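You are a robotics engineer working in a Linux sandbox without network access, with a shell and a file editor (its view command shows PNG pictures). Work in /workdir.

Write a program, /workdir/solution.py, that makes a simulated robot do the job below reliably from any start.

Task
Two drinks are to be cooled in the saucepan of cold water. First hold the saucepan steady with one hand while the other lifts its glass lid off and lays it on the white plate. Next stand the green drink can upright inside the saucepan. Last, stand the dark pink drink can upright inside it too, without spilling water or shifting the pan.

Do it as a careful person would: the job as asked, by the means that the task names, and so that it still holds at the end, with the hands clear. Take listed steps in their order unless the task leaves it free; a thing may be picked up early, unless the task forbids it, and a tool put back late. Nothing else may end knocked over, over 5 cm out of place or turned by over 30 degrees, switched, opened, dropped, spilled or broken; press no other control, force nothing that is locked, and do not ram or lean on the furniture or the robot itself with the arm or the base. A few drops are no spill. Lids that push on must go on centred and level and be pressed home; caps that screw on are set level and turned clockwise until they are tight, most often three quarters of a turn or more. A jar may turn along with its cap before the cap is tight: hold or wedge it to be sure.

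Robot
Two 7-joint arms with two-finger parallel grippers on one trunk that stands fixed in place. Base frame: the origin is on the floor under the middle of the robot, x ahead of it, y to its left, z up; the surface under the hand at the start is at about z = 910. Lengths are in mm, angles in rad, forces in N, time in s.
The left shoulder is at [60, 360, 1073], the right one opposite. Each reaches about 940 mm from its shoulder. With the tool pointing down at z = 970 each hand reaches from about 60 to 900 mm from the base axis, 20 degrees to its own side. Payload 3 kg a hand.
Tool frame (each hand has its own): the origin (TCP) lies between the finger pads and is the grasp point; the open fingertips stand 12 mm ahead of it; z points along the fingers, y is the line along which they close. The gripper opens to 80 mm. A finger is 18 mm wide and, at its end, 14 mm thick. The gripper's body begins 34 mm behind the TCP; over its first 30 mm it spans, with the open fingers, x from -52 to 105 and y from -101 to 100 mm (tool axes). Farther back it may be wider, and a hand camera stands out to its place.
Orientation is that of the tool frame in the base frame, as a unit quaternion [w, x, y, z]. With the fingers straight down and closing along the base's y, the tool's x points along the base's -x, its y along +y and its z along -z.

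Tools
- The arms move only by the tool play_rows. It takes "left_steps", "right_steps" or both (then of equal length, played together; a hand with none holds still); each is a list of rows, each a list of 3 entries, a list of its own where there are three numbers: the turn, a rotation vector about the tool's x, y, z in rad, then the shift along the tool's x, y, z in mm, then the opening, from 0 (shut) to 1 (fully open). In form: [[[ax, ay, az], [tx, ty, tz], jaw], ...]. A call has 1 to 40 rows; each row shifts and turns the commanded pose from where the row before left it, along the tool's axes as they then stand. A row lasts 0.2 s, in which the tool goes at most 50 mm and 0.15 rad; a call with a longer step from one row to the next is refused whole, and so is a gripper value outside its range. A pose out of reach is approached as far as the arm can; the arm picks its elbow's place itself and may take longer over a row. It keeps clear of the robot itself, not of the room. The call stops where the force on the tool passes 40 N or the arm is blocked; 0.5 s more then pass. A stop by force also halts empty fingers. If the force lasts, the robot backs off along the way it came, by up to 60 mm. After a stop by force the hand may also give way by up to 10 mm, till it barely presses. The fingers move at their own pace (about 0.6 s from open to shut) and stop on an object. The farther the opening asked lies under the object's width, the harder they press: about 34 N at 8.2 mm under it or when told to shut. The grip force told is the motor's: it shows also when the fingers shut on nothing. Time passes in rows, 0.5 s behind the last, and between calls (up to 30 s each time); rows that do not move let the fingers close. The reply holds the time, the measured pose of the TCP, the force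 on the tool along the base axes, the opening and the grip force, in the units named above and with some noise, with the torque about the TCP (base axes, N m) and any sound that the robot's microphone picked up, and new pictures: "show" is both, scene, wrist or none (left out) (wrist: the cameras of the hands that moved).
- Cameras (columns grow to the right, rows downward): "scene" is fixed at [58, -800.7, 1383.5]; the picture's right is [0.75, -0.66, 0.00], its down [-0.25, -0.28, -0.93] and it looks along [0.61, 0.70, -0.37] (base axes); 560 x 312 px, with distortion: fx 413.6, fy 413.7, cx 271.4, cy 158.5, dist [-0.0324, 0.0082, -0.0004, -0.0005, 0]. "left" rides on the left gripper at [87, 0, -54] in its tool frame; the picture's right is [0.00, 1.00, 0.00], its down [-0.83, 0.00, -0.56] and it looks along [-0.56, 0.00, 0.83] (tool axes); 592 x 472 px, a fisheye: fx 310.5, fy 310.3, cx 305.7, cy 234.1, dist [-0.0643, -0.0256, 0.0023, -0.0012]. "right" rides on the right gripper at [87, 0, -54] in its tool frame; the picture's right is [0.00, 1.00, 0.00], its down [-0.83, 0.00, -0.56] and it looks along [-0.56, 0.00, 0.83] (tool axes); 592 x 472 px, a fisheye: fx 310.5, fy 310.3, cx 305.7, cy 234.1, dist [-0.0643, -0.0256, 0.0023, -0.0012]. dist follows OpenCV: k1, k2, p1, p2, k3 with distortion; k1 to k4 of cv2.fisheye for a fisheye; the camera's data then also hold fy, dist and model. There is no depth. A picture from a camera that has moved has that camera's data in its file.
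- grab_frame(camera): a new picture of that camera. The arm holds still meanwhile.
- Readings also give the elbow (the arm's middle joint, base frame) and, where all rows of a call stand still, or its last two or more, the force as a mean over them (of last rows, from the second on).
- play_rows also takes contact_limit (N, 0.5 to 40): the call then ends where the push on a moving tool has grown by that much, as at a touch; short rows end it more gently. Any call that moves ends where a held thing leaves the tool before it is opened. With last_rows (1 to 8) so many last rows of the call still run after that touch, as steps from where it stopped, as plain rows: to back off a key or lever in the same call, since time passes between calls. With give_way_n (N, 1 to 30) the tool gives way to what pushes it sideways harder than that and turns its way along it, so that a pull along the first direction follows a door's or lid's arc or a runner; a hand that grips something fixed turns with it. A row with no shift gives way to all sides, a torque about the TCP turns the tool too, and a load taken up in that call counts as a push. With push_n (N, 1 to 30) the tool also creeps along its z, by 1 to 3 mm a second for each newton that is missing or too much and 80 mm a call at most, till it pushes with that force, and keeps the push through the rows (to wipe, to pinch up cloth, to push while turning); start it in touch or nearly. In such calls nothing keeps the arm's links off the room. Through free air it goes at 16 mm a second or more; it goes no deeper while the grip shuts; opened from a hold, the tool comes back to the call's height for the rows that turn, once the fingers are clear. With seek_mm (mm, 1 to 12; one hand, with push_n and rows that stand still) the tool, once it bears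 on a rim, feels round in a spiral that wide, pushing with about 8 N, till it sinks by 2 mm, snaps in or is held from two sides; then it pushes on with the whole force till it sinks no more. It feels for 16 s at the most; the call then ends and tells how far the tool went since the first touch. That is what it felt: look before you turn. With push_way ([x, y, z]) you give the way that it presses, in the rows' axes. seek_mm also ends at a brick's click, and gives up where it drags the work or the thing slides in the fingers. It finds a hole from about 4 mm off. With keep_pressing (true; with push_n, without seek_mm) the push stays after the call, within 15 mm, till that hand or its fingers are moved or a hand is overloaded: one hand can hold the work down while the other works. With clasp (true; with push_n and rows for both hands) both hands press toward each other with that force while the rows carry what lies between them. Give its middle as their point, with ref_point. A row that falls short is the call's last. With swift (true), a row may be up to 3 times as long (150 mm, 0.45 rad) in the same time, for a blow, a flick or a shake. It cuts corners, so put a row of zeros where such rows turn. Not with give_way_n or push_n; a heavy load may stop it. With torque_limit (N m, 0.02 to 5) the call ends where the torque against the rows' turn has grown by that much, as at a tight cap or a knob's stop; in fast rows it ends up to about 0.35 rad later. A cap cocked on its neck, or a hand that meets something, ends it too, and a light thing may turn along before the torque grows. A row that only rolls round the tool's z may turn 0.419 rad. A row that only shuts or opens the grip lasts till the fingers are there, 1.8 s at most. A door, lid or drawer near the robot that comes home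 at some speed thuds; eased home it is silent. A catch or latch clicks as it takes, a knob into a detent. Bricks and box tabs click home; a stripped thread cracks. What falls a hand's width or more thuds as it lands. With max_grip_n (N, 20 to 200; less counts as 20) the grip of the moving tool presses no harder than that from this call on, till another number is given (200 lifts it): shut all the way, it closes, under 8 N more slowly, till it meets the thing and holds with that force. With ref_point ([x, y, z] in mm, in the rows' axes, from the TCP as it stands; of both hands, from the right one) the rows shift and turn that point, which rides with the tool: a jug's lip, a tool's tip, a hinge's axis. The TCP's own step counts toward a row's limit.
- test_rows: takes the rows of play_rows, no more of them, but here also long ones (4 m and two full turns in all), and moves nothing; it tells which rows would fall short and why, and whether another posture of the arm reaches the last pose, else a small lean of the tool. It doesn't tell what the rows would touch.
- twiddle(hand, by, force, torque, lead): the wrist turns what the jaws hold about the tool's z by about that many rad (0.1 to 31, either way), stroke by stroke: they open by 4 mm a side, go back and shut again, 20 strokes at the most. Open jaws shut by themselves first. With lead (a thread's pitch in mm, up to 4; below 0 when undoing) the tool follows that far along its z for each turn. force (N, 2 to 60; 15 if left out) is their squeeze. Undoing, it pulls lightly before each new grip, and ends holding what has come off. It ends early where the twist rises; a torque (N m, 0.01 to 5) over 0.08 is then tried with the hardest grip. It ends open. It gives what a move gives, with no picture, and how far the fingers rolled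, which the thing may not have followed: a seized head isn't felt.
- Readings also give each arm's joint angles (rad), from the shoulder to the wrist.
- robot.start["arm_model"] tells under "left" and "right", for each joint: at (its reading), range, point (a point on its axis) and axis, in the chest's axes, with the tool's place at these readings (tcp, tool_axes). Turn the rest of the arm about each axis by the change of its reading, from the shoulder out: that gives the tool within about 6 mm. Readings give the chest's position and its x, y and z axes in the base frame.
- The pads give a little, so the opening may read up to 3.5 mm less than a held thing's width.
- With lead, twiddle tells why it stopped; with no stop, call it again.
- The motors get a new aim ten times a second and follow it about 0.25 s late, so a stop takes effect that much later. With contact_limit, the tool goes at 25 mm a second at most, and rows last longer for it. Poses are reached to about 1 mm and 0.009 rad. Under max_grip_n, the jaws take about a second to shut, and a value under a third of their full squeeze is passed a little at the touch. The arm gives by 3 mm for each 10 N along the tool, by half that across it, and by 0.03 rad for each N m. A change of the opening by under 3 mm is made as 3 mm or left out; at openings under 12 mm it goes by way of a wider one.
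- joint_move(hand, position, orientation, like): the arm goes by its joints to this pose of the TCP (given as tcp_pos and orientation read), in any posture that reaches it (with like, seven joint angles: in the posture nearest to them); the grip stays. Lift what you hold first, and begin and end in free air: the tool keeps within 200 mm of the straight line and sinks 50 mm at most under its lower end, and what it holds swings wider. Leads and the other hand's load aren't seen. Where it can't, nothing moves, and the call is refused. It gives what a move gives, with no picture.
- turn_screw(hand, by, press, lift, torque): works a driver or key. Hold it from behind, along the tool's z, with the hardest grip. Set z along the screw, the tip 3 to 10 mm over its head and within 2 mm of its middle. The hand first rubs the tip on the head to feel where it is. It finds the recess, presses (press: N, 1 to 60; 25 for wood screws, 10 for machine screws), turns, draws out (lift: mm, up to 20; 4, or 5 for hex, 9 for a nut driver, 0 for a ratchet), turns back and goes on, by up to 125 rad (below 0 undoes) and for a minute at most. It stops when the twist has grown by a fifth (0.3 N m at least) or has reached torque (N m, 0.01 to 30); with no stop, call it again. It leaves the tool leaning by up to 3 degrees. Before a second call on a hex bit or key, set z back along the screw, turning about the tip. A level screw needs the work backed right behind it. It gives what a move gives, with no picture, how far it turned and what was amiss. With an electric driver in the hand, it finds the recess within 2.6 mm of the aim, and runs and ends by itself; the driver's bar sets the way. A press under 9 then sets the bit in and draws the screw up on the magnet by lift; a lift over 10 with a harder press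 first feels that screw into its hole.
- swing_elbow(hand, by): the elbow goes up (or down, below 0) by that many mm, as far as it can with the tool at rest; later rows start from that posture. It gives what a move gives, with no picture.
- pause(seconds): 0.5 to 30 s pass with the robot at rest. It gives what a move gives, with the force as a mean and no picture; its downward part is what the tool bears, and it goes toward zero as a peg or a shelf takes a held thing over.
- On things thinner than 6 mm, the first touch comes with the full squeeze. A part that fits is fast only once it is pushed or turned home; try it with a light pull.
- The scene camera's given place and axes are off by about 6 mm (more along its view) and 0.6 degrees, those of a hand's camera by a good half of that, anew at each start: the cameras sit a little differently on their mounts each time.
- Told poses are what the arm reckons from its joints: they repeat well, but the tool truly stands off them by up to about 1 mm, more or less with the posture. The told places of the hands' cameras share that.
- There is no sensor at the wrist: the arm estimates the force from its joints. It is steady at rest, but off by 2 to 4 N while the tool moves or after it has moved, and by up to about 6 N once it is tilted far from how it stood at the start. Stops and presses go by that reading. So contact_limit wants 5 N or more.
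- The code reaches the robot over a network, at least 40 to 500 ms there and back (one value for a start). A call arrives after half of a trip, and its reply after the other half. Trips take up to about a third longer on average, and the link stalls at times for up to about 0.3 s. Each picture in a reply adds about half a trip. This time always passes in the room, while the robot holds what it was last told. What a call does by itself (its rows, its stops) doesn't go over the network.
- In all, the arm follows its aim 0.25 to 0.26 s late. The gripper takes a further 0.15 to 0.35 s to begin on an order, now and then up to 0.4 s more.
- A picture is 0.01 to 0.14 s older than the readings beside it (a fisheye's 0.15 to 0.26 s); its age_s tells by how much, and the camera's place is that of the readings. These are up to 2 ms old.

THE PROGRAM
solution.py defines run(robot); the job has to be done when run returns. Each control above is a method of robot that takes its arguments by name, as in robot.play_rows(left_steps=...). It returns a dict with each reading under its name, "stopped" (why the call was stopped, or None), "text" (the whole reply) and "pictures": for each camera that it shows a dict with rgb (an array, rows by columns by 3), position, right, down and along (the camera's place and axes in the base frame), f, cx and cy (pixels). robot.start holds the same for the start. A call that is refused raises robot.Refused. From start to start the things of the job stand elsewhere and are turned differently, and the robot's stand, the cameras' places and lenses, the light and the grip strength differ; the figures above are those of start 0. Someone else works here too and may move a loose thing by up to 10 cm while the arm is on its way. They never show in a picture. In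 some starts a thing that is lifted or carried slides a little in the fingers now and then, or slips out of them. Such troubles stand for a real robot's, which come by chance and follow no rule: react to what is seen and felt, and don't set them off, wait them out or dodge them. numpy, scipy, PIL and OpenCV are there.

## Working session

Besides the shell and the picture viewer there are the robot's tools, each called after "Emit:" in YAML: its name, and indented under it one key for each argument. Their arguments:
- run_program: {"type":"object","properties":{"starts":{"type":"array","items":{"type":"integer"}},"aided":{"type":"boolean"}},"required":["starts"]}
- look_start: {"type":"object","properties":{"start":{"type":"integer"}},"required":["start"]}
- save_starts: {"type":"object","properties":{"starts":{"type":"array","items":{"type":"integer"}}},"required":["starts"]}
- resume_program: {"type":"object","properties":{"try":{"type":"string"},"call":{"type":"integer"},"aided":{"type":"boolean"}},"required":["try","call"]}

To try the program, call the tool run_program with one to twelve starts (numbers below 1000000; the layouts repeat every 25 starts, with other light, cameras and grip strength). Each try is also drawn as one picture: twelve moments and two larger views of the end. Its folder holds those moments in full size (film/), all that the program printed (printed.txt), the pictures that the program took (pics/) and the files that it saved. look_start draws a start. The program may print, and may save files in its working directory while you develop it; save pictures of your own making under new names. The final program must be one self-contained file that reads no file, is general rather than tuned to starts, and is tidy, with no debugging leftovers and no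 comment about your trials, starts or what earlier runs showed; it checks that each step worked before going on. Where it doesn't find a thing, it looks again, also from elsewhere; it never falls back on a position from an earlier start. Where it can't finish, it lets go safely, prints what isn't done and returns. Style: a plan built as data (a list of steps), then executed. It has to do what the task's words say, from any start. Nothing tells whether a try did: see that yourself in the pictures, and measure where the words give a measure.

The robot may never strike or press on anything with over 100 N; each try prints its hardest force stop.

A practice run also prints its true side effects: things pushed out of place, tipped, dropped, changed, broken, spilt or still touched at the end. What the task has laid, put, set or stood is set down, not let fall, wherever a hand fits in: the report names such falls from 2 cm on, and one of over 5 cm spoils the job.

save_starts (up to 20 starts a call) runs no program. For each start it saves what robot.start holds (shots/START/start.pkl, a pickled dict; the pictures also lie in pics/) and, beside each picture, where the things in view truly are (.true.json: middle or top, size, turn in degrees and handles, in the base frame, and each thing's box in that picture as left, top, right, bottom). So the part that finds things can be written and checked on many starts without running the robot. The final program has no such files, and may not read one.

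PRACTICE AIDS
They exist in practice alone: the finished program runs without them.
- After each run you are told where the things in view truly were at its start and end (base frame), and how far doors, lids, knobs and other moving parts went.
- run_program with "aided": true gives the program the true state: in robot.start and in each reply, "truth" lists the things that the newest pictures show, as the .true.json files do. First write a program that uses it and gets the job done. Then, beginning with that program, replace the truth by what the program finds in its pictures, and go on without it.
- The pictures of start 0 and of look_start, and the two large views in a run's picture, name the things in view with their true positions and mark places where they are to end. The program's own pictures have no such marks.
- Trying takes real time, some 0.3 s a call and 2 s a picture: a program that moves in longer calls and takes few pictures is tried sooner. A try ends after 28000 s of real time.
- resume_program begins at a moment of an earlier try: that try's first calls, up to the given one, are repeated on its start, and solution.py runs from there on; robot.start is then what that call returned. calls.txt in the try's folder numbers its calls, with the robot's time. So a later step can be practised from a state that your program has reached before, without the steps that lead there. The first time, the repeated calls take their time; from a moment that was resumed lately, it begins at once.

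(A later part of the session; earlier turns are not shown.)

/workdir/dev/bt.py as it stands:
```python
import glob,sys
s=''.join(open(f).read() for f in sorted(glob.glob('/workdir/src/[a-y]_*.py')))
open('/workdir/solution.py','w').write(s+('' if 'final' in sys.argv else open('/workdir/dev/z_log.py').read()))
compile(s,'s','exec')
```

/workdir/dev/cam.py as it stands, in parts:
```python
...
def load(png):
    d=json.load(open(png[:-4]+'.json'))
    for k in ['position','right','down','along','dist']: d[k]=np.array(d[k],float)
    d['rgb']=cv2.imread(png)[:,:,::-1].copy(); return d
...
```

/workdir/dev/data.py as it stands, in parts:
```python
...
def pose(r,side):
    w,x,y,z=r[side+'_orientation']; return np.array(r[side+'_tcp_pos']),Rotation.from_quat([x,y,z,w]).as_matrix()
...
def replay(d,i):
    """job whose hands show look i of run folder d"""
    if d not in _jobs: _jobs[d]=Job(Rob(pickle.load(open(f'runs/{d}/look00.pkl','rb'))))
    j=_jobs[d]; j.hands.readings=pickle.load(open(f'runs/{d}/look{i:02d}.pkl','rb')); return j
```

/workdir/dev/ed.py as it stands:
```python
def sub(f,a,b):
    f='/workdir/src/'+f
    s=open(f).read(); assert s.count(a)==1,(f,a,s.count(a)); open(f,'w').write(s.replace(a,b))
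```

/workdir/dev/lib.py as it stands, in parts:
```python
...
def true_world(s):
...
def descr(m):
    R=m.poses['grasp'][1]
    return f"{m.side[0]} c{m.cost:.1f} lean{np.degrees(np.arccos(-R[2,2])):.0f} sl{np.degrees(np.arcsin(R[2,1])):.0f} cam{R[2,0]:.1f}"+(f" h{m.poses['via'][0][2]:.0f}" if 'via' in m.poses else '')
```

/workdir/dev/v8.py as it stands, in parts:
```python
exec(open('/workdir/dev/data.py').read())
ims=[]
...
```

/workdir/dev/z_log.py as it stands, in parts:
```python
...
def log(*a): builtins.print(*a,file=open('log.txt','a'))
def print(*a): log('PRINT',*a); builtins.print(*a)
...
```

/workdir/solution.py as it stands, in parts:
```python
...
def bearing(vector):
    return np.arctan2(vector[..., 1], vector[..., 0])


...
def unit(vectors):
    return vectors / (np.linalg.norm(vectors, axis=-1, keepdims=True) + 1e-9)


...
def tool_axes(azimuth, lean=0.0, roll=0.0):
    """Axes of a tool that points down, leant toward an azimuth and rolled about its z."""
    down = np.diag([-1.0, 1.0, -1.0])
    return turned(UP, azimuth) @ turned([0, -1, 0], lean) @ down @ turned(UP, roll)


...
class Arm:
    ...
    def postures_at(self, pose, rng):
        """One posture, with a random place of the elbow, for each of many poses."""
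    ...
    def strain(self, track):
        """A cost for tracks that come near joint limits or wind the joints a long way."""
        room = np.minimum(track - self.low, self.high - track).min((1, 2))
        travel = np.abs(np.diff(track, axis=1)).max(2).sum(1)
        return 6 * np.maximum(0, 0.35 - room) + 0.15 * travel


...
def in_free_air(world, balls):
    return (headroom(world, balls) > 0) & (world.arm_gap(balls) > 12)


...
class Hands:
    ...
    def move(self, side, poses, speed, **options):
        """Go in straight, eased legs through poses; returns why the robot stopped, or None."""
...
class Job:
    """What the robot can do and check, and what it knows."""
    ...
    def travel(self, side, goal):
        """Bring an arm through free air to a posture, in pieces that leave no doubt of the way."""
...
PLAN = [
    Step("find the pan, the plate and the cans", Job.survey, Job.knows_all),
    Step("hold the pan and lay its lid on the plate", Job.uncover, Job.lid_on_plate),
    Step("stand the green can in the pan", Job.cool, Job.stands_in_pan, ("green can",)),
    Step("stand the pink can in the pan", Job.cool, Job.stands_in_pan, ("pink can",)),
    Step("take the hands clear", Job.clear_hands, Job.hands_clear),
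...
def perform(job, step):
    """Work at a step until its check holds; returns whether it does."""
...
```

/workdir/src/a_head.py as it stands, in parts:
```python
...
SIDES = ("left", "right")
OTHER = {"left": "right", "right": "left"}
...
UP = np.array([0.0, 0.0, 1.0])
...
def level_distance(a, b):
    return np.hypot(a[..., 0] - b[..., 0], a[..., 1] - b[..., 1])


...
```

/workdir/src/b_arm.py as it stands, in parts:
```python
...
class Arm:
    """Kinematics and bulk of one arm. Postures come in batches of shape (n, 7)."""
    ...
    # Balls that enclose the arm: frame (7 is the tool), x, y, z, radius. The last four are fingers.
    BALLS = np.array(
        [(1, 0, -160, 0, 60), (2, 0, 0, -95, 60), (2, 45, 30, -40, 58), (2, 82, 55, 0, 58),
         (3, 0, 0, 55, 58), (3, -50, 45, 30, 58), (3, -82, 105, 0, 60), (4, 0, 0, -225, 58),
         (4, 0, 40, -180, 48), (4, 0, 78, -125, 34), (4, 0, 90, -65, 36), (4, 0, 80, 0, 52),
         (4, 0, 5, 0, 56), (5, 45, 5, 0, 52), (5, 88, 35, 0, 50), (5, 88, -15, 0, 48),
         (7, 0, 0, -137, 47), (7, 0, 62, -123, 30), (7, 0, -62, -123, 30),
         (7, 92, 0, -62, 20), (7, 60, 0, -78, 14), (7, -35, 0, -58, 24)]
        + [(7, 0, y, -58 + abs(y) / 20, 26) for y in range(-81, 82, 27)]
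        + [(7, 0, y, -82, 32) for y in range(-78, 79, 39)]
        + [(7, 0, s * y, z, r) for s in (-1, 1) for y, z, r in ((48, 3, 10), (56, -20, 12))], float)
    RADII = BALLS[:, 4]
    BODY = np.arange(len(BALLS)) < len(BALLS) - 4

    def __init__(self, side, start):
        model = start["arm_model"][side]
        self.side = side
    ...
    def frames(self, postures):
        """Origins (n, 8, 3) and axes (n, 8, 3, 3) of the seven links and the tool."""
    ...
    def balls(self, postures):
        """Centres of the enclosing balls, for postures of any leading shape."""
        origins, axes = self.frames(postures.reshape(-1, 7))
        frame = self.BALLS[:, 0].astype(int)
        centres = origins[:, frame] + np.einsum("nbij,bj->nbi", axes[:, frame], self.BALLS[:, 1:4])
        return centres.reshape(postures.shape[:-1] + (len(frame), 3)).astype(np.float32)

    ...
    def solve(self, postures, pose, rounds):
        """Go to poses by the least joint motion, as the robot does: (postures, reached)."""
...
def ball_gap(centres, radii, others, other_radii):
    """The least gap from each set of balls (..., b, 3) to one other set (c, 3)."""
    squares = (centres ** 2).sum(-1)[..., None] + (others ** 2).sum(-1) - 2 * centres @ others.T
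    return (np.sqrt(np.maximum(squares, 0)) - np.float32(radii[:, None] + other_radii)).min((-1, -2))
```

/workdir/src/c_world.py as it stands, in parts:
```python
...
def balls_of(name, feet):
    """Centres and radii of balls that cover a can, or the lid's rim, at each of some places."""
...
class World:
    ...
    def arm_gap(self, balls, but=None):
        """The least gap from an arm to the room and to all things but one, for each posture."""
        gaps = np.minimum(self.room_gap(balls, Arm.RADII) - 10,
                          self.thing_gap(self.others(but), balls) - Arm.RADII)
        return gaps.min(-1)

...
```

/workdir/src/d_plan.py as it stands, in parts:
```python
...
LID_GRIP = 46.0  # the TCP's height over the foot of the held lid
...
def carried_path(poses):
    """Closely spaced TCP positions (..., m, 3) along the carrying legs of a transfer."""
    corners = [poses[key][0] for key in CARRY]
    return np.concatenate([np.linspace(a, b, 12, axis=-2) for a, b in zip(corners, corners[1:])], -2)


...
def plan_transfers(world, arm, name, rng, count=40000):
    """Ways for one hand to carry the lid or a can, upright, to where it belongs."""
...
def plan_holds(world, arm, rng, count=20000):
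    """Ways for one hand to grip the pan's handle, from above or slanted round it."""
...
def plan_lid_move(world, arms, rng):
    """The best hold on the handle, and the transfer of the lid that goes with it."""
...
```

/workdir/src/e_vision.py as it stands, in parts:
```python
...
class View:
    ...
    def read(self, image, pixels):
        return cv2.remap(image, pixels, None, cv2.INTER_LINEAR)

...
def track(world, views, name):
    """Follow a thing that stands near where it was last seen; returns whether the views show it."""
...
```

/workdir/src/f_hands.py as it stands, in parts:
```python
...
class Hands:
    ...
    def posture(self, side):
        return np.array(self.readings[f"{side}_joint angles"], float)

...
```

```bash
cd /workdir && cat > /tmp/e1.py <<'EOF'
import sys; sys.path.insert(0,'dev')
from ed import sub
sub('b_arm.py','''        + [(7, 0, y, -58 + abs(y) / 20, 26)''','''        + [(3, -82.5 * share, 384 * share, 0, 54) for share in (0.2, 0.36, 0.5, 0.62, 0.74, 0.87)]
        + [(7, 0, y, -58 + abs(y) / 20, 26)''')
EOF
python3 /tmp/e1.py; cat > /tmp/t.py <<'EOF'
import sys,re; sys.path.insert(0,'dev')
exec(open('dev/data.py').read())
for d in ('008_start14','008_start16'):
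  look=None
  for l in open(f'runs/{d}/log.txt'):
    if l.startswith('LOOK'): look=int(l.split()[1]); other={}
    if 'release l' in l: other['left']=np.array(eval(re.search(r'\[.*?\]',l)[0]))
    if 'out of reach' in l:
        side='left' if ' l [' in l else 'right'
        p=np.array(eval(re.search(r'\[.*?\]',l)[0])); j=replay(d,look); B={}
        for s in SIDES:
            a=j.arms[s]; pp=p if s==side else other.get(s,j.hands.pose(s)[0])
            q,ok=a.solve(j.hands.posture(s)[None],(pp[None],j.hands.pose(s)[1][None]),10); B[s]=a.balls(q[0])
        print(d,side,ball_gap(B['left'],Arm.RADII,B['right'],Arm.RADII))
for s in (16,14,24,6,12):
  for seed in range(2):
    st,w=true_world(s); arms={h:Arm(h,st) for h in SIDES}; rng=np.random.default_rng(seed)
    try: h,tr=plan_lid_move(w,arms,rng)
    except Trouble: print(s,'none'); continue
    a=arms[tr.side]
    g=ball_gap(a.balls(tr.track),Arm.RADII,arms[h.side].balls(h.track[0]),Arm.RADII)
    print(s,descr(h),'|',descr(tr),'gap',g.min(),g.argmin(),'world',w.arm_gap(a.balls(tr.track),but='lid').min(),'room',np.minimum(tr.track-a.low,a.high-tr.track).min(0))
EOF
python3 /tmp/t.py
```

```text
008_start14 left 2.2982025
008_start14 left 9.597359
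008_start14 left 6.666168
008_start14 right 7.918442
008_start14 left 5.1283646
008_start14 left 1.3193588
008_start14 right -16.939674
008_start14 right -18.652184
008_start16 right 13.178284
008_start16 right -12.36895
16 r c0.9 lean4 sl0 cam-0.1 | l c3.1 lean30 sl0 cam0.5 h1164 gap 51.103195 0 world 25.4029541015625 room [2.6  0.97 2.16 0.19 2.15 1.4  0.6 ]
16 r c2.8 lean41 sl0 cam0.7 | l c2.8 lean0 sl0 cam-0.0 h1224 gap 58.589737 0 world 25.0 room [1.47 0.69 2.07 0.09 2.17 1.44 2.03]
14 none
14 none
24 none
24 r c4.6 lean60 sl-58 cam0.2 | l c1.5 lean33 sl0 cam-0.5 h1119 gap 16.33818 0 world 21.283470153808594 room [2.03 0.91 2.23 0.5  2.28 0.79 2.09]
6 r c6.0 lean56 sl-48 cam0.4 | l c1.0 lean24 sl0 cam-0.4 h1119 gap 16.664047 0 world 25.2568359375 room [1.9  0.89 2.32 0.33 2.63 0.81 1.98]
6 r c6.0 lean58 sl-51 cam0.3 | l c0.9 lean21 sl0 cam-0.4 h1074 gap 17.783432 0 world 25.2081298828125 room [0.97 0.78 0.83 0.4  2.21 1.09 1.73]
12 r c3.5 lean32 sl-32 cam0.0 | l c0.6 lean27 sl0 cam-0.5 h1074 gap 22.294205 15 world 25.33526611328125 room [2.46 1.36 2.36 0.58 2.06 1.05 2.09]
12 r c3.4 lean49 sl-48 cam0.1 | l c0.5 lean22 sl0 cam-0.4 h1074 gap 19.619034 15 world 25.21844482421875 room [2.4  1.31 2.63 0.49 2.78 0.82 2.11]
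```

```bash
cd /workdir && cat > /tmp/t.py <<'EOF'
import sys,re; sys.path.insert(0,'dev')
exec(open('dev/lib.py').read())
for s in map(int,sys.argv[1:]):
    st,w=true_world(s); arms={h:Arm(h,st) for h in SIDES}; rng=np.random.default_rng(1)
    print(s,{k:(v.foot,round(np.degrees(v.yaw))) for k,v in w.things.items()},w.edge)
    for side in SIDES:
        T=sum([plan_transfers(w,arms[side],'lid',rng) for _ in range(3)],[]); ho=arms[OTHER[side]]
        H=sum([plan_holds(w,ho,rng) for _ in range(4)],[])
        print(side,len(T),len(H))
        if not T or not H: continue
        held=ho.balls(np.array([h.track[0] for h in H])); res=[]; bound=-30; bg=-100
        for t in T:
            alive=np.arange(len(H)); gap=np.full(len(H),1e3)
            path = np.vstack([carried_path(t.poses)[::2], np.linspace(t.poses["above"][0], t.poses["down"][0], 6)])
            B=arms[side].balls(t.track)
            ob=[(b,Arm.RADII) for b in [B[0],B[-9],*B]]+[balls_of('lid',f) for f in path-LID_GRIP*UP]
            for k,(b,r) in enumerate(ob):
                gap=np.minimum(gap,ball_gap(held[alive],Arm.RADII,b,r)); keep=gap>bound; alive,gap=alive[keep],gap[keep]
                if not len(alive): break
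                if k==1: bg=max(bg,gap.max())
            else:
                bound=max(bound,gap.max()-6); h=H[alive[gap.argmax()]]
                G=[ball_gap(held[alive[gap.argmax()]],Arm.RADII,b,r) for b,r in ob]
                res.append((gap.max(),f"{descr(h)} reach{level_distance(h.poses['grasp'][0],w.things['pan'].foot):.0f} q{h.track[0]} | {descr(t)} at {np.argmin(G)}/{len(B)}"))
        print(' best at ends',bg)
        for g,m in sorted(res)[::-1][:5]: print('  %.0f'%g,m)
EOF
export OMP_NUM_THREADS=1; (python3 /tmp/t.py 14 6 > /tmp/a.txt & python3 /tmp/t.py 24 > /tmp/b.txt; wait; cat /tmp/a.txt /tmp/b.txt)
```

```text
14 {'lid': (array([ 557., -336.,  996.]), 0), 'pan': (array([ 557., -336.,  910.]), 109), 'plate': (array([673., 235., 910.]), 0), 'green can': (array([ 718., -147.,  910.]), 0), 'pink can': (array([ 891., -271.,  910.]), 0)} 370
left 1213 2938
 best at ends 14.567237854003906
  14 r c6.5 lean61 sl57 cam-0.2 reach178 q[-0.91 -0.84  1.68  2.81  0.53 -0.3   2.  ] | l c2.4 lean24 sl0 cam-0.4 h1224 at 0/36
  13 r c6.5 lean61 sl57 cam-0.2 reach178 q[-0.91 -0.84  1.68  2.81  0.53 -0.3   2.  ] | l c1.9 lean22 sl0 cam-0.4 h1119 at 0/36
  13 r c6.5 lean61 sl57 cam-0.2 reach178 q[-0.91 -0.84  1.68  2.81  0.53 -0.3   2.  ] | l c2.5 lean24 sl0 cam-0.4 h1224 at 0/36
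  12 r c6.5 lean61 sl57 cam-0.2 reach178 q[-0.91 -0.84  1.68  2.81  0.53 -0.3   2.  ] | l c2.6 lean24 sl0 cam0.4 h1224 at 0/36
  12 r c6.5 lean61 sl57 cam-0.2 reach178 q[-0.91 -0.84  1.68  2.81  0.53 -0.3   2.  ] | l c2.3 lean24 sl0 cam-0.4 h1224 at 0/36
right 1233 3336
 best at ends 49.08692932128906
  -24 l c5.0 lean58 sl56 cam-0.2 reach185 q[ 2.11  0.94 -1.29  2.1  -0.14  0.13 -0.03] | r c1.3 lean29 sl0 cam-0.5 h1164 at 1/36
  -24 l c5.0 lean58 sl56 cam-0.2 reach185 q[ 2.11  0.94 -1.29  2.1  -0.14  0.13 -0.03] | r c1.9 lean32 sl0 cam0.5 h1164 at 1/36
  -24 l c5.0 lean58 sl56 cam-0.2 reach185 q[ 2.11  0.94 -1.29  2.1  -0.14  0.13 -0.03] | r c3.8 lean37 sl0 cam-0.6 h1224 at 1/36
  -24 l c5.0 lean58 sl56 cam-0.2 reach185 q[ 2.11  0.94 -1.29  2.1  -0.14  0.13 -0.03] | r c1.4 lean30 sl0 cam-0.5 h1119 at 1/36
  -25 l c5.0 lean58 sl56 cam-0.2 reach185 q[ 2.11  0.94 -1.29  2.1  -0.14  0.13 -0.03] | r c1.4 lean31 sl0 cam-0.5 h1164 at 1/36
6 {'lid': (array([ 544., -328.,  996.]), 0), 'pan': (array([ 544., -328.,  910.]), 121), 'plate': (array([626., 278., 910.]), 0), 'green can': (array([847.,  58., 910.]), 0), 'pink can': (array([ 772., -100.,  910.]), 0)} 370
left 1662 3166
 best at ends 22.434814453125
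  20 r c5.4 lean48 sl45 cam0.2 reach220 q[ 0.19 -0.39  0.39  2.78  1.8   0.42 -0.13] | l c3.0 lean44 sl0 cam0.7 h1119 at 0/36
  15 r c5.2 lean47 sl46 cam0.2 reach193 q[-0.23 -0.47  0.75  2.79  1.86  0.54 -0.14] | l c2.3 lean22 sl0 cam-0.4 h1164 at 45/36
  15 r c5.4 lean48 sl45 cam0.2 reach220 q[ 0.19 -0.39  0.39  2.78  1.8   0.42 -0.13] | l c3.7 lean38 sl0 cam-0.6 h1224 at 0/36
  14 r c5.4 lean48 sl45 cam0.2 reach220 q[ 0.19 -0.39  0.39  2.78  1.8   0.42 -0.13] | l c4.2 lean41 sl0 cam-0.7 h1164 at 46/36
  14 r c5.5 lean48 sl44 cam0.3 reach211 q[-0.08 -0.43  0.57  2.79  1.72  0.62 -0.08] | l c2.0 lean25 sl0 cam-0.4 h1119 at 0/36
right 1490 3990
 best at ends 76.63139343261719
  -21 l c5.6 lean57 sl51 cam-0.3 reach176 q[ 2.22  0.92 -1.31  2.14 -0.14  0.18  0.15] | r c3.3 lean39 sl0 cam0.6 h1164 at 1/36
  -22 l c5.6 lean57 sl51 cam-0.3 reach176 q[ 2.22  0.92 -1.31  2.14 -0.14  0.18  0.15] | r c5.2 lean42 sl0 cam-0.7 h1164 at 28/36
  -22 l c5.6 lean57 sl51 cam-0.3 reach176 q[ 2.22  0.92 -1.31  2.14 -0.14  0.18  0.15] | r c4.1 lean38 sl0 cam-0.6 h1164 at 1/36
  -23 l c5.6 lean57 sl51 cam-0.3 reach176 q[ 2.22  0.92 -1.31  2.14 -0.14  0.18  0.15] | r c3.9 lean39 sl0 cam-0.6 h1164 at 1/36
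  -23 l c5.6 lean57 sl51 cam-0.3 reach176 q[ 2.22  0.92 -1.31  2.14 -0.14  0.18  0.15] | r c3.7 lean38 sl0 cam0.6 h1164 at 28/36
24 {'lid': (array([ 530., -316.,  996.]), 0), 'pan': (array([ 530., -316.,  910.]), 104), 'plate': (array([786., 288., 910.]), 0), 'green can': (array([820., 100., 910.]), 0), 'pink can': (array([908.,  97., 910.]), 0)} 420
left 915 2707
 best at ends 29.187896728515625
  28 r c6.5 lean61 sl60 cam-0.1 reach211 q[-0.85 -0.73  1.73  2.8   0.59 -0.41  2.  ] | l c1.1 lean16 sl0 cam-0.3 h1164 at 0/36
  28 r c6.5 lean61 sl60 cam-0.1 reach211 q[-0.85 -0.73  1.73  2.8   0.59 -0.41  2.  ] | l c1.2 lean19 sl0 cam-0.3 h1119 at 0/36
  28 r c6.5 lean61 sl60 cam-0.1 reach211 q[-0.85 -0.73  1.73  2.8   0.59 -0.41  2.  ] | l c2.0 lean22 sl0 cam0.4 h1224 at 0/36
  27 r c6.5 lean61 sl60 cam-0.1 reach211 q[-0.85 -0.73  1.73  2.8   0.59 -0.41  2.  ] | l c1.4 lean20 sl0 cam-0.3 h1224 at 0/36
  26 r c6.5 lean61 sl60 cam-0.1 reach211 q[-0.85 -0.73  1.73  2.8   0.59 -0.41  2.  ] | l c1.7 lean17 sl0 cam-0.3 h1119 at 0/36
right 0 2785
```

```bash
cd /workdir && cat > /tmp/t2.py <<'EOF'
import sys,re; sys.path.insert(0,'dev')
exec(open('dev/lib.py').read())
def wide(self,pose,rng):
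    n=len(pose[0]); seeds=rng.uniform(self.low+.3,self.high-.3,(n,7)); return self.solve(seeds,pose,30)
for s in map(int,sys.argv[1:]):
    st,w=true_world(s); arms={h:Arm(h,st) for h in SIDES}; rng=np.random.default_rng(1)
    for side in ('left',):
        T=sum([plan_transfers(w,arms[side],'lid',rng) for _ in range(2)],[]); ho=arms[OTHER[side]]
        ho.postures_at=lambda p,r: wide(ho,p,r)
        H=sum([plan_holds(w,ho,rng) for _ in range(10)],[])
        print(s,side,len(T),len(H))
        held=ho.balls(np.array([h.track[0] for h in H])); res={}; bound=0; bg=-100
        for t in T:
            alive=np.arange(len(H)); gap=np.full(len(H),1e3)
            path = np.vstack([carried_path(t.poses)[::2], np.linspace(t.poses["above"][0], t.poses["down"][0], 6)])
            B=arms[side].balls(t.track)
            ob=[(b,Arm.RADII) for b in [B[0],B[-9],*B]]+[balls_of('lid',f) for f in path-LID_GRIP*UP]
            for k,(b,r) in enumerate(ob):
                gap=np.minimum(gap,ball_gap(held[alive],Arm.RADII,b,r)); keep=gap>bound; alive,gap=alive[keep],gap[keep]
                if not len(alive): break
                if k==1: bg=max(bg,gap.max())
            else:
                bound=max(bound,gap.max()-15)
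                for i,g in zip(alive,gap):
                    h=H[i]
                    if g>res.get(i,(0,))[0]: res[i]=(g,f"{descr(h)} z{h.poses['grasp'][1][:,2]} reach{level_distance(h.poses['grasp'][0],w.things['pan'].foot):.0f} q{h.track[0]} | {descr(t)}")
        print(' best at ends',bg,len(res))
        for g,m in sorted(res.values())[::-1][:8]: print('  %.0f'%g,m)
EOF
export OMP_NUM_THREADS=1; (python3 /tmp/t2.py 14 6 > /tmp/a.txt & python3 /tmp/t2.py 24 12 > /tmp/b.txt; wait; cat /tmp/a.txt /tmp/b.txt)
```

```text
14 left 817 3736
 best at ends 14.525314331054688 54
  15 r c5.4 lean64 sl-56 cam0.3 z[ 0.83 -0.34 -0.45] reach224 q[-0.74 -1.13  1.61  2.72  0.27  0.11 -0.75] | l c1.8 lean26 sl0 cam-0.4 h1224
  12 r c4.9 lean61 sl53 cam-0.3 z[ 0.81 -0.33 -0.49] reach178 q[-1.13  0.74  1.83  2.66 -1.93  1.47 -2.9 ] | l c2.0 lean25 sl0 cam0.4 h1224
  12 r c5.2 lean59 sl55 cam-0.3 z[ 0.83 -0.2  -0.51] reach179 q[ 2.03 -1.33 -1.4   2.76 -2.3   1.75 -3.16] | l c2.5 lean24 sl0 cam-0.4 h1224
  12 r c6.0 lean62 sl57 cam-0.3 z[ 0.84 -0.27 -0.46] reach218 q[-0.76 -0.85  1.35  2.66 -1.09  0.11 -2.89] | l c1.6 lean23 sl0 cam-0.4 h1164
  12 r c5.8 lean61 sl59 cam-0.2 z[ 0.87 -0.12 -0.48] reach201 q[-1.13  1.1   1.77  2.75 -2.25  1.54 -2.99] | l c2.6 lean24 sl0 cam-0.4 h1224
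  10 r c6.3 lean61 sl58 cam-0.2 z[ 0.87 -0.09 -0.49] reach203 q[-0.88 -0.77  1.69  2.82  0.51 -0.37  2.  ] | l c2.6 lean24 sl0 cam-0.4 h1224
  9 r c5.1 lean61 sl55 cam-0.3 z[ 0.83 -0.26 -0.49] reach200 q[-0.96  1.44  1.73  2.73 -2.35  1.97 -3.17] | l c1.5 lean27 sl0 cam-0.5 h1224
  9 r c4.9 lean58 sl51 cam-0.3 z[ 0.79 -0.28 -0.54] reach184 q[-1.01  1.42  1.75  2.71 -2.27  1.94 -3.21] | l c2.0 lean25 sl0 cam0.4 h1224
6 left 1108 3874
 best at ends 39.117591857910156 57
  29 r c6.1 lean62 sl-55 cam0.3 z[ 0.87 -0.16 -0.46] reach223 q[ 1.23 -0.37 -0.47  2.8  -1.79  0.96  0.38] | l c4.4 lean40 sl0 cam-0.6 h1119
  27 r c6.0 lean58 sl57 cam0.1 z[ 0.63  0.56 -0.53] reach194 q[ 1.52 -0.75 -1.34  2.68 -2.78  0.2  -2.66] | l c3.0 lean44 sl0 cam0.7 h1119
  26 r c6.2 lean60 sl53 cam-0.3 z[ 0.85 -0.12 -0.5 ] reach203 q[-1.29  0.92  1.97  2.86 -2.06  1.41 -3.02] | l c3.0 lean44 sl0 cam0.7 h1119
  25 r c6.0 lean58 sl-53 cam0.3 z[ 0.85 -0.06 -0.53] reach222 q[ 1.07 -0.39 -0.4   2.81 -1.84  0.76  0.33] | l c4.4 lean40 sl0 cam-0.6 h1119
  24 r c6.6 lean62 sl61 cam0.2 z[ 0.53  0.71 -0.46] reach220 q[ 1.64 -0.98 -1.5   2.66 -2.78  0.14 -2.88] | l c3.0 lean44 sl0 cam0.7 h1119
  24 r c6.2 lean60 sl-53 cam-0.3 z[-0.28 -0.82 -0.5 ] reach181 q[ 1.89  1.65 -1.67  1.96  0.55  1.86  0.43] | l c2.3 lean23 sl0 cam0.4 h1224
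  24 r c6.1 lean58 sl52 cam-0.3 z[ 0.84 -0.08 -0.53] reach210 q[ 0.94 -0.37 -0.3   2.8  -1.84  0.72 -2.81] | l c3.0 lean44 sl0 cam0.7 h1119
  23 r c5.6 lean50 sl47 cam0.2 z[ 0.44  0.63 -0.64] reach221 q[-0.44 -0.69  0.99  2.82  1.94  0.8  -0.05] | l c3.0 lean44 sl0 cam0.7 h1119
24 left 613 3803
 best at ends 33.62440490722656 61
  33 r c6.5 lean63 sl61 cam-0.2 z[ 0.88 -0.18 -0.45] reach220 q[-0.74 -1.03  1.44  2.74 -0.57 -0.09 -3.17] | l c1.7 lean17 sl0 cam-0.3 h1119
  30 r c4.9 lean64 sl-56 cam0.3 z[ 0.8  -0.41 -0.45] reach224 q[-0.71 -1.16  1.6   2.64  0.17  0.3  -0.6 ] | l c1.1 lean22 sl0 cam-0.4 h1164
  29 r c6.2 lean62 sl-60 cam0.1 z[ 0.87 -0.09 -0.48] reach218 q[-0.77 -0.97  1.51  2.8  -0.18 -0.24 -0.41] | l c1.2 lean19 sl0 cam-0.3 h1119
  28 r c6.4 lean60 sl59 cam-0.1 z[ 0.87 -0.07 -0.5 ] reach198 q[-0.84 -0.76  1.7   2.8   0.59 -0.34  2.  ] | l c1.7 lean19 sl0 cam-0.3 h1224
  27 r c5.4 lean59 sl56 cam-0.2 z[ 0.83 -0.23 -0.51] reach181 q[-0.78 -1.2   1.75  2.64  1.38  0.13  1.46] | l c1.5 lean19 sl0 cam-0.3 h1224
  26 r c5.7 lean62 sl57 cam-0.3 z[ 0.82 -0.34 -0.46] reach218 q[-0.69 -0.78  1.41  2.62 -0.88  0.31 -3.  ] | l c1.1 lean22 sl0 cam-0.4 h1164
  26 r c6.1 lean57 sl56 cam-0.1 z[ 0.84 -0.03 -0.54] reach186 q[-0.71 -1.65  1.68  2.66  1.99  0.61  1.08] | l c1.7 lean17 sl0 cam-0.3 h1119
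  26 r c5.2 lean61 sl59 cam-0.2 z[ 0.86 -0.2  -0.48] reach201 q[-0.96  1.13  1.76  2.7  -2.18  1.73 -2.91] | l c1.5 lean19 sl0 cam-0.3 h1224
12 left 1690 787
 best at ends 95.90571594238281 51
  42 r c4.0 lean34 sl-30 cam0.2 z[ 0.28  0.48 -0.83] reach223 q[ 0.    1.44  1.46  0.85 -1.27  1.   -2.24] | l c1.6 lean33 sl0 cam-0.5 h1074
  34 r c3.8 lean32 sl-29 cam0.2 z[ 0.26  0.47 -0.84] reach219 q[ 0.14  1.12  0.81  0.91 -0.5   0.81 -2.41] | l c5.3 lean42 sl0 cam-0.7 h1074
  33 r c2.9 lean30 sl-27 cam0.2 z[ 0.24  0.43 -0.87] reach200 q[-0.04  1.34  1.35  0.98 -1.17  1.   -2.19] | l c1.6 lean33 sl0 cam-0.5 h1074
  29 r c4.8 lean25 sl-23 cam0.2 z[ 0.2   0.38 -0.9 ] reach217 q[ 0.26  1.23  0.82  0.61 -0.58  1.07 -2.44] | l c5.3 lean42 sl0 cam-0.7 h1074
  29 r c3.0 lean31 sl-29 cam0.2 z[ 0.23  0.47 -0.85] reach194 q[-0.02  1.19  1.08  1.05 -0.82  0.85 -2.27] | l c0.9 lean32 sl0 cam-0.5 h1074
  28 r c4.1 lean29 sl-27 cam0.2 z[ 0.22  0.44 -0.87] reach222 q[ 0.38  1.08  0.32  0.75  0.01  0.91 -2.6 ] | l c5.3 lean42 sl0 cam-0.7 h1074
  28 r c3.6 lean37 sl-33 cam0.3 z[ 0.32  0.51 -0.8 ] reach214 q[ 0.13  1.02  0.69  1.1  -0.37  0.59 -2.41] | l c5.3 lean42 sl0 cam-0.7 h1074
  27 r c4.4 lean24 sl-23 cam0.1 z[ 0.1   0.39 -0.91] reach186 q[ 0.07  1.28  1.21  0.83 -0.91  1.15 -2.32] | l c0.9 lean32 sl0 cam-0.5 h1074
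```

```bash
cd /workdir && python3 dev/bt.py final && cat >> solution.py <<'EOF'


def run(robot):
    import pickle
    job = Job(robot); perform(job, PLAN[0]); rng=np.random.default_rng(int(abs(robot.start['left_tcp_pos'][0])*10)); H=job.hands; out=[]
    phys=~((Arm.BALLS[:,0]==3)&(Arm.BALLS[:,4]==54)); R=Arm.RADII[phys]
    def rnd(side,other,lo,hi):
        n=400; a=job.arms[side]
        p=rng.uniform([300,-300,1180],[620,300,1380],(n,3))
        ax=tool_axes(bearing(p-a.shoulder)+rng.normal(0,.7,n),rng.uniform(0,1.1,n),rng.choice([0,0,1.57,-1.57,3.14],n)+rng.normal(0,.3,n))
        q,ok=a.postures_at((p,ax),rng); B=a.balls(q); g=ball_gap(B,Arm.RADII,other,Arm.RADII)
        ok&=in_free_air(job.world,B)&(g>lo)&(g<hi)&(a.strain(q[:,None])==0)
        return q[ok][0] if ok.any() else None
    for trial in range(45):
        side=SIDES[trial%2]; a=job.arms[side]; O=job.balls(OTHER[side])
        q=rnd(side,O,40,140)
        if q is None: continue
        try: job.travel(side,q)
        except Trouble as e: continue
        P=H.pose(side)
        for k in range(2):
            B=job.balls(side); G=np.linalg.norm(B[:,None]-O,axis=-1)-Arm.RADII[:,None]-Arm.RADII
            i,j=np.unravel_index(G.argmin(),G.shape); d=unit(unit(O[j]-B[i])+rng.normal(0,.35,3))
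            qq=H.posture(side)[None]; end=None
            for t in range(3,260,3):
                qq,ok=a.solve(qq,((P[0]+t*d)[None],P[1][None]),3); b=a.balls(qq[0])
                if not ok[0] or a.strain(qq[:,None])[0]>.6 or not in_free_air(job.world,b): break
                if ball_gap(b[phys],R,O[phys],R)<16: end=P[0]+t*d; break
            if end is None: continue
            st=H.move(side,[(end,P[1])],90)
            out.append((side,H.posture('left'),H.posture('right'),np.linalg.norm(H.pose(side)[0]-end),qq[0],st,[k for k in H.readings if 'reach' in k]))
            H.move(side,[P],140)
        pickle.dump((out,{k:v for k,v in robot.start.items() if k!='pictures'}),open('exp.pkl','wb'))
    print(len(out),sum(o[3]>3 for o in out))
EOF
```

```text
(no output)
```

Emit:
run_program:
  starts: [0,7,13,24]
  aided: true

```text
start 0: the program ran to its end; ended at 527 s after 243 calls; force stops 0; side effects: none; picture: runs/009_start0/film.png
truly, at the start (base frame, mm): saucepan middle [560.0, -330.0, 959.0], turned -52.0 degrees; saucepan lid middle [508.0, -265.0, 1025.0], turned -52.0 degrees; greasy plate middle [642.0, 200.0, 920.0], turned 168.0 degrees; drink can middle [840.0, 143.0, 977.0], turned 81.0 degrees; saucepan top [508.0, -265.0, 915.0], turned -52.0 degrees; drink can middle [787.0, -81.0, 977.0], turned -69.0 degrees; dishwasher tablet middle [780.0, -230.0, 917.0], turned 115.0 degrees; dishwasher tablet middle [780.0, -290.0, 917.0], turned 90.0 degrees; dishwasher tablet middle [780.0, -170.0, 917.0], turned 140.0 degrees
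truly, at the end (base frame, mm): saucepan middle [560.0, -330.0, 959.0], turned -52.0 degrees; saucepan lid middle [508.0, -265.0, 1025.0], turned -52.0 degrees; greasy plate middle [642.0, 200.0, 920.0], turned 168.0 degrees; drink can middle [840.0, 143.0, 977.0], turned 81.0 degrees; saucepan top [508.0, -265.0, 915.0], turned -52.0 degrees; drink can middle [787.0, -81.0, 977.0], turned -69.0 degrees
truly, parts that move: top kitchen sink unit drawer slides from 0 (shut) to 475 (open) mm: 0 at the start, 0 to 0 on the way, 0 at the end
82 7

start 7: the program ran to its end; ended at 500 s after 255 calls; force stops 0; side effects: none; picture: runs/009_start7/film.png
truly, at the start (base frame, mm): saucepan middle [537.0, -248.0, 959.0], turned -26.0 degrees; saucepan lid middle [462.0, -212.0, 1025.0], turned -26.0 degrees; greasy plate middle [576.0, 234.0, 920.0], turned -79.0 degrees; drink can middle [775.0, 76.0, 977.0], turned -110.0 degrees; drink can middle [961.0, -254.0, 977.0], turned 98.0 degrees; dishwasher tablet middle [780.0, -291.0, 917.0], turned 90.0 degrees; dishwasher tablet middle [780.0, -231.0, 917.0], turned 115.0 degrees; dishwasher tablet middle [780.0, -171.0, 917.0], turned 140.0 degrees
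truly, at the end (base frame, mm): saucepan middle [537.0, -248.0, 959.0], turned -26.0 degrees; saucepan lid middle [462.0, -212.0, 1025.0], turned -26.0 degrees; greasy plate middle [576.0, 234.0, 920.0], turned -79.0 degrees; drink can middle [775.0, 76.0, 977.0], turned -110.0 degrees; drink can middle [961.0, -254.0, 977.0], turned 98.0 degrees
truly, parts that move: top kitchen sink unit drawer slides from 0 (shut) to 475 (open) mm: 0 at the start, 0 to 0 on the way, 0 at the end
82 9

start 13: the program ran to its end; ended at 486 s after 245 calls; force stops 0; side effects: none; picture: runs/009_start13/film.png
truly, at the start (base frame, mm): saucepan middle [591.0, -155.0, 959.0], turned 10.0 degrees; saucepan lid middle [509.0, -171.0, 1025.0], turned 11.0 degrees; greasy plate middle [631.0, 223.0, 920.0], turned 180.0 degrees; drink can middle [801.0, 339.0, 977.0], turned -126.0 degrees; saucepan top [509.0, -170.0, 915.0], turned 10.0 degrees; drink can middle [833.0, -16.0, 977.0], turned 3.0 degrees; dishwasher tablet middle [830.0, -231.0, 917.0], turned 115.0 degrees; dishwasher tablet middle [830.0, -291.0, 917.0], turned 90.0 degrees; dishwasher tablet middle [830.0, -171.0, 917.0], turned 140.0 degrees
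truly, at the end (base frame, mm): saucepan middle [591.0, -155.0, 959.0], turned 10.0 degrees; saucepan lid middle [509.0, -171.0, 1025.0], turned 11.0 degrees; greasy plate middle [631.0, 223.0, 920.0], turned 180.0 degrees; drink can middle [801.0, 339.0, 977.0], turned -126.0 degrees; drink can middle [833.0, -16.0, 977.0], turned 3.0 degrees
truly, parts that move: tap spout turns from 0 (shut) to 60 (open) degrees: 0 at the start, 0 to 0 on the way, 0 at the end; top kitchen sink unit drawer slides from 0 (shut) to 475 (open) mm: 0 at the start, 0 to 0 on the way, 0 at the end
83 4

start 24: the program ran to its end; ended at 548 s after 257 calls; force stops 0; side effects: none; picture: runs/009_start24/film.png
truly, at the start (base frame, mm): saucepan middle [509.0, -235.0, 959.0], turned 104.0 degrees; saucepan lid middle [530.0, -316.0, 1025.0], turned 104.0 degrees; greasy plate middle [786.0, 288.0, 920.0], turned -152.0 degrees; drink can middle [820.0, 100.0, 977.0], turned 90.0 degrees; drink can middle [908.0, 97.0, 977.0], turned -142.0 degrees; dishwasher tablet middle [780.0, -291.0, 917.0], turned 90.0 degrees; dishwasher tablet middle [780.0, -231.0, 917.0], turned 115.0 degrees; dishwasher tablet middle [780.0, -171.0, 917.0], turned 140.0 degrees
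truly, at the end (base frame, mm): saucepan middle [509.0, -235.0, 959.0], turned 104.0 degrees; saucepan lid middle [530.0, -316.0, 1025.0], turned 104.0 degrees; greasy plate middle [786.0, 288.0, 920.0], turned -152.0 degrees; drink can middle [820.0, 100.0, 977.0], turned 90.0 degrees; drink can middle [908.0, 97.0, 977.0], turned -142.0 degrees; dishwasher tablet middle [780.0, -171.0, 917.0], turned 140.0 degrees; dishwasher tablet middle [780.0, -231.0, 917.0], turned 115.0 degrees
truly, parts that move: tap spout turns from 0 (shut) to 60 (open) degrees: 0 at the start, 0 to 0 on the way, 0 at the end
76 5
```

```bash
cd /workdir && python3 dev/bt.py && cat > /tmp/t.py <<'EOF'
import sys,re; sys.path.insert(0,'dev')
exec(open('dev/lib.py').read())
def seg(a,b,c,d):
    P=np.linspace(a,b,60);Q=np.linspace(c,d,60); return np.linalg.norm(P[:,None]-Q,axis=-1).min()
rows=[]
phys=~((Arm.BALLS[:,0]==3)&(Arm.BALLS[:,4]==54)); R=Arm.RADII[phys]
for f in glob.glob('runs/009_*/exp.pkl'):
    out,st=pickle.load(open(f,'rb')); A={h:Arm(h,st) for h in SIDES}
    for side,ql,qr,short,qp,stp,keys in out:
        O=A['left'].frames(ql[None])[0][0]; P=A['right'].frames(qr[None])[0][0]
        S=[(3,4),(4,6),(6,7)]
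        D=np.array([[seg(O[a],O[b],P[c],P[d]) for c,d in S] for a,b in S]); D=np.minimum(D,D.T)[np.triu_indices(3)]
        bl,br=A['left'].balls(ql),A['right'].balls(qr)
        rows.append([short,len(keys),np.abs(qp-(ql if side=='left' else qr)).max()*100,ball_gap(bl[phys],R,br[phys],R),ball_gap(bl,Arm.RADII,br,Arm.RADII),*D])
rows=np.array(rows); print('short key dq phys all FF FW FT WW WT TT')
bad=(rows[:,0]>3)|(rows[:,1]>0)
print(rows[bad].round().astype(int))
print('ok minima'); print(np.sort(rows[~bad][:,3:],0)[:8].round().astype(int)); print(np.percentile(rows[~bad][:,2],[50,75,90,99]))
print(rows[~bad][np.argsort(rows[~bad][:,4])[:10]].round().astype(int))
EOF
python3 /tmp/t.py
```

```text
short key dq phys all FF FW FT WW WT TT
[[ 34   1  16  35  35 234 200 196 156 154 154]
 [ 68   1 180  78  77 288 201 199 196 194 200]
 [ 57   1  20  57   7 200 132 125 183 174 143]
 [ 57   1  17  57   1 207 141 127 185 170 140]
 [ 81   1  63  61  61 355 293 201 238 195 172]
 [  8   1   4  22  22 317 264 158 196 139 128]
 [ 48   1  10  49  40 243 172 170 174 173 208]
 [  7   1   3  20  12 231 159 145 199 180 187]
 [  9   1   3  23  11 266 208 162 288 236 278]
 [ 22   1   8  32  32 313 242 188 242 182 162]
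 [ 11   1 209  23  23 301 235 178 214 165 158]
 [ 29   1   9  38  38 290 224 179 221 184 189]
 [  5   1   1  19  19 317 288 136 257  81  79]
 [ 82   1  26  75  65 364 303 186 309 182 188]
 [ 66   1  21  75  68 365 303 193 307 187 191]
 [ 65   1  27  74  74 323 263 176 265 176 188]
 [122   1  33  67  64 308 245 172 249 175 189]
 [134   1  30  70  62 298 225 211 227 220 226]
 [ 17   1   5  24  24 251 164 163 149 132 131]
 [ 29   1   7  39  39 260 173 173 163 150 144]
 [ 31   1  10  29  29 309 253 174 265 174 197]
 [ 67   1  17  79  79 370 331 167 329 167 186]
 [ 67   1  18  80  80 371 331 168 328 168 186]
 [ 62   1  28  67  59 320 246 221 263 229 195]
 [ 32   1  11  34  34 327 251 219 251 218 177]]
ok minima
[[ 12 -12 203 127 118 127  84  42]
 [ 12  -7 213 140 120 128 100  60]
 [ 12  -4 226 161 126 128 113  62]
 [ 12   1 237 171 127 143 117  67]
 [ 12  12 237 172 129 145 118  76]
 [ 12  12 240 172 131 151 118  78]
 [ 12  12 242 174 140 161 119  83]
 [ 12  12 248 177 146 169 120  84]]
[  0.89   1.45   3.12 111.02]
[[  1   0   1  15 -12 203 127 120 236 236 297]
 [  1   0   0  16  -7 213 140 129 227 227 284]
 [  0   0   1  14  -4 256 177 154 179 161 233]
 [  1   0   1  13   1 274 198 164 199 170 239]
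 [  1   0   0  12  12 327 268 267 228 211 169]
 [  1   0   0  12  12 402 383 240 382 233  42]
 [  1   0   6  12  12 272 194 194 195 195 207]
 [  1   0   1  12  12 317 294 278 257 227 143]
 [  1   0   4  12  12 290 260 260 220 220 209]
 [  1   0   1  12  12 290 259 258 254 224 184]]
```

```bash
cd /workdir && cat > /tmp/t.py <<'EOF'
import sys,re; sys.path.insert(0,'dev')
exec(open('dev/lib.py').read())
np.set_printoptions(precision=1)
phys=~((Arm.BALLS[:,0]==3)&(Arm.BALLS[:,4]==54)); R=Arm.RADII[phys]
for f in glob.glob('runs/009_*/exp.pkl'):
    out,st=pickle.load(open(f,'rb')); A={h:Arm(h,st) for h in SIDES}
    for side,ql,qr,short,qp,stp,keys in out:
        if not keys: continue
        q={'left':ql,'right':qr}
        B,C=A[side].balls(q[side])[phys],A[OTHER[side]].balls(q[OTHER[side]])[phys]
        G=np.linalg.norm(B[:,None]-C,axis=-1)-R[:,None]-R
        idx=np.dstack(np.unravel_index(np.argsort(G.ravel())[:3],G.shape))[0]
        print(side[0],int(short),q[side],[(int(i),int(k),int(G[i,k])) for i,k in idx],'cam',int(min(G[19].min(),G[:,19].min())))
print(list(enumerate(Arm.BALLS[phys].astype(int).tolist()))[16:])
EOF
python3 /tmp/t.py; ls runs/008_start14/film
```

```text
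r 34 [-0.3 -0.5  0.5  1.8  0.3  1.8 -2.8] [(18, 15, 35), (18, 13, 38), (18, 14, 41)] cam 107
l 67 [-0.4  0.7  1.6  1.5 -1.   1.6 -2. ] [(16, 19, 78), (21, 19, 81), (17, 19, 81)] cam 78
r 56 [ 1.5  0.  -0.6  1.9 -0.9  0.6  1.5] [(22, 21, 57), (29, 21, 59), (21, 29, 59)] cam 172
r 56 [ 1.5 -0.1 -0.6  1.9 -0.9  0.6  1.5] [(22, 21, 56), (33, 7, 58), (17, 7, 59)] cam 168
l 81 [ 1.9 -1.1 -0.7  2.1 -1.4  1.3 -1.8] [(13, 28, 61), (13, 33, 63), (15, 33, 63)] cam 189
r 7 [ 0.9  0.2  0.1  1.3  0.1  1.  -0.1] [(29, 33, 22), (22, 33, 23), (21, 15, 27)] cam 146
l 47 [ 2.   0.3 -1.9  1.6  0.2  1.3  1.7] [(12, 17, 49), (33, 33, 58), (12, 33, 61)] cam 121
r 7 [ 0.3 -0.   0.6  1.8 -0.2  0.7 -2.6] [(19, 33, 20), (19, 17, 25), (19, 28, 41)] cam 20
r 9 [ 0.3 -0.4  0.6  2.   0.   0.8 -2.7] [(29, 7, 23), (18, 7, 29), (29, 6, 39)] cam 76
r 21 [ 1.1 -0.7 -0.3  2.1 -0.4  1.2 -2.8] [(19, 15, 32), (19, 18, 33), (19, 13, 34)] cam 32
l 10 [-0.   1.1  1.8  1.4 -1.5  1.9 -0.2] [(29, 34, 22), (18, 34, 35), (18, 35, 35)] cam 133
l 29 [ 0.2  1.1  1.7  1.1 -1.5  2.  -0.3] [(29, 34, 37), (18, 22, 38), (29, 35, 39)] cam 146
r 5 [ 0.3 -0.6  0.   2.3  0.7  0.7 -0.7] [(21, 14, 18), (36, 13, 29), (34, 15, 32)] cam 106
r 82 [ 1.5 -0.6 -0.4  1.9 -0.7  1.6 -2.2] [(22, 12, 74), (19, 14, 78), (34, 12, 85)] cam 78
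r 65 [ 1.5 -0.6 -0.4  1.9 -0.7  1.6 -2.2] [(22, 12, 74), (19, 14, 80), (22, 13, 84)] cam 80
r 65 [ 0.5 -0.4  0.3  2.   0.1  0.9 -0.3] [(21, 12, 74), (21, 13, 87), (34, 21, 101)] cam 201
r 121 [ 0.5 -0.4  0.3  2.1  0.1  0.8 -0.3] [(21, 12, 67), (21, 13, 86), (34, 21, 97)] cam 196
r 133 [ 0.5 -0.3  0.4  1.8  0.1  1.6  1.4] [(33, 12, 70), (33, 13, 73), (17, 14, 76)] cam 127
r 16 [ 1.3 -0.1 -0.6  2.  -1.   0.6 -0.1] [(21, 17, 24), (21, 16, 35), (16, 15, 36)] cam 152
r 29 [ 1.2 -0.1 -0.6  2.1 -1.1  0.6  0. ] [(21, 17, 39), (21, 16, 43), (21, 33, 44)] cam 160
l 31 [ 0.8  0.3 -0.1  1.6  1.   0.8  0. ] [(12, 28, 28), (12, 33, 40), (19, 36, 50)] cam 50
r 66 [ 0.6 -0.7 -0.1  2.3  0.3  0.9 -3. ] [(19, 14, 79), (34, 12, 84), (19, 13, 90)] cam 79
r 66 [ 0.7 -0.7 -0.1  2.3  0.3  0.9 -3. ] [(19, 14, 79), (34, 12, 85), (19, 13, 90)] cam 79
r 62 [ 0.2 -0.4  0.4  1.9 -0.4  1.   1.4] [(33, 12, 67), (28, 12, 71), (33, 13, 80)] cam 164
r 31 [ 1.  -0.4 -0.2  1.9 -0.5  1.2 -2.4] [(22, 29, 34), (34, 22, 38), (35, 29, 38)] cam 71
[(16, [7, 0, 0, -137, 47]), (17, [7, 0, 62, -123, 30]), (18, [7, 0, -62, -123, 30]), (19, [7, 92, 0, -62, 20]), (20, [7, 60, 0, -78, 14]), (21, [7, -35, 0, -58, 24]), (22, [7, 0, -81, -53, 26]), (23, [7, 0, -54, -55, 26]), (24, [7, 0, -27, -56, 26]), (25, [7, 0, 0, -58, 26]), (26, [7, 0, 27, -56, 26]), (27, [7, 0, 54, -55, 26]), (28, [7, 0, 81, -53, 26]), (29, [7, 0, -78, -82, 32]), (30, [7, 0, -39, -82, 32]), (31, [7, 0, 0, -82, 32]), (32, [7, 0, 39, -82, 32]), (33, [7, 0, 78, -82, 32]), (34, [7, 0, -48, 3, 10]), (35, [7, 0, -56, -20, 12]), (36, [7, 0, 48, 3, 10]), (37, [7, 0, 56, -20, 12])]
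00_0s.png
01_39s.png
02_52s.png
03_72s.png
04_105s.png
05_126s.png
06_159s.png
07_208s.png
08_244s.png
09_292s.png
10_337s.png
11_405s.png
```

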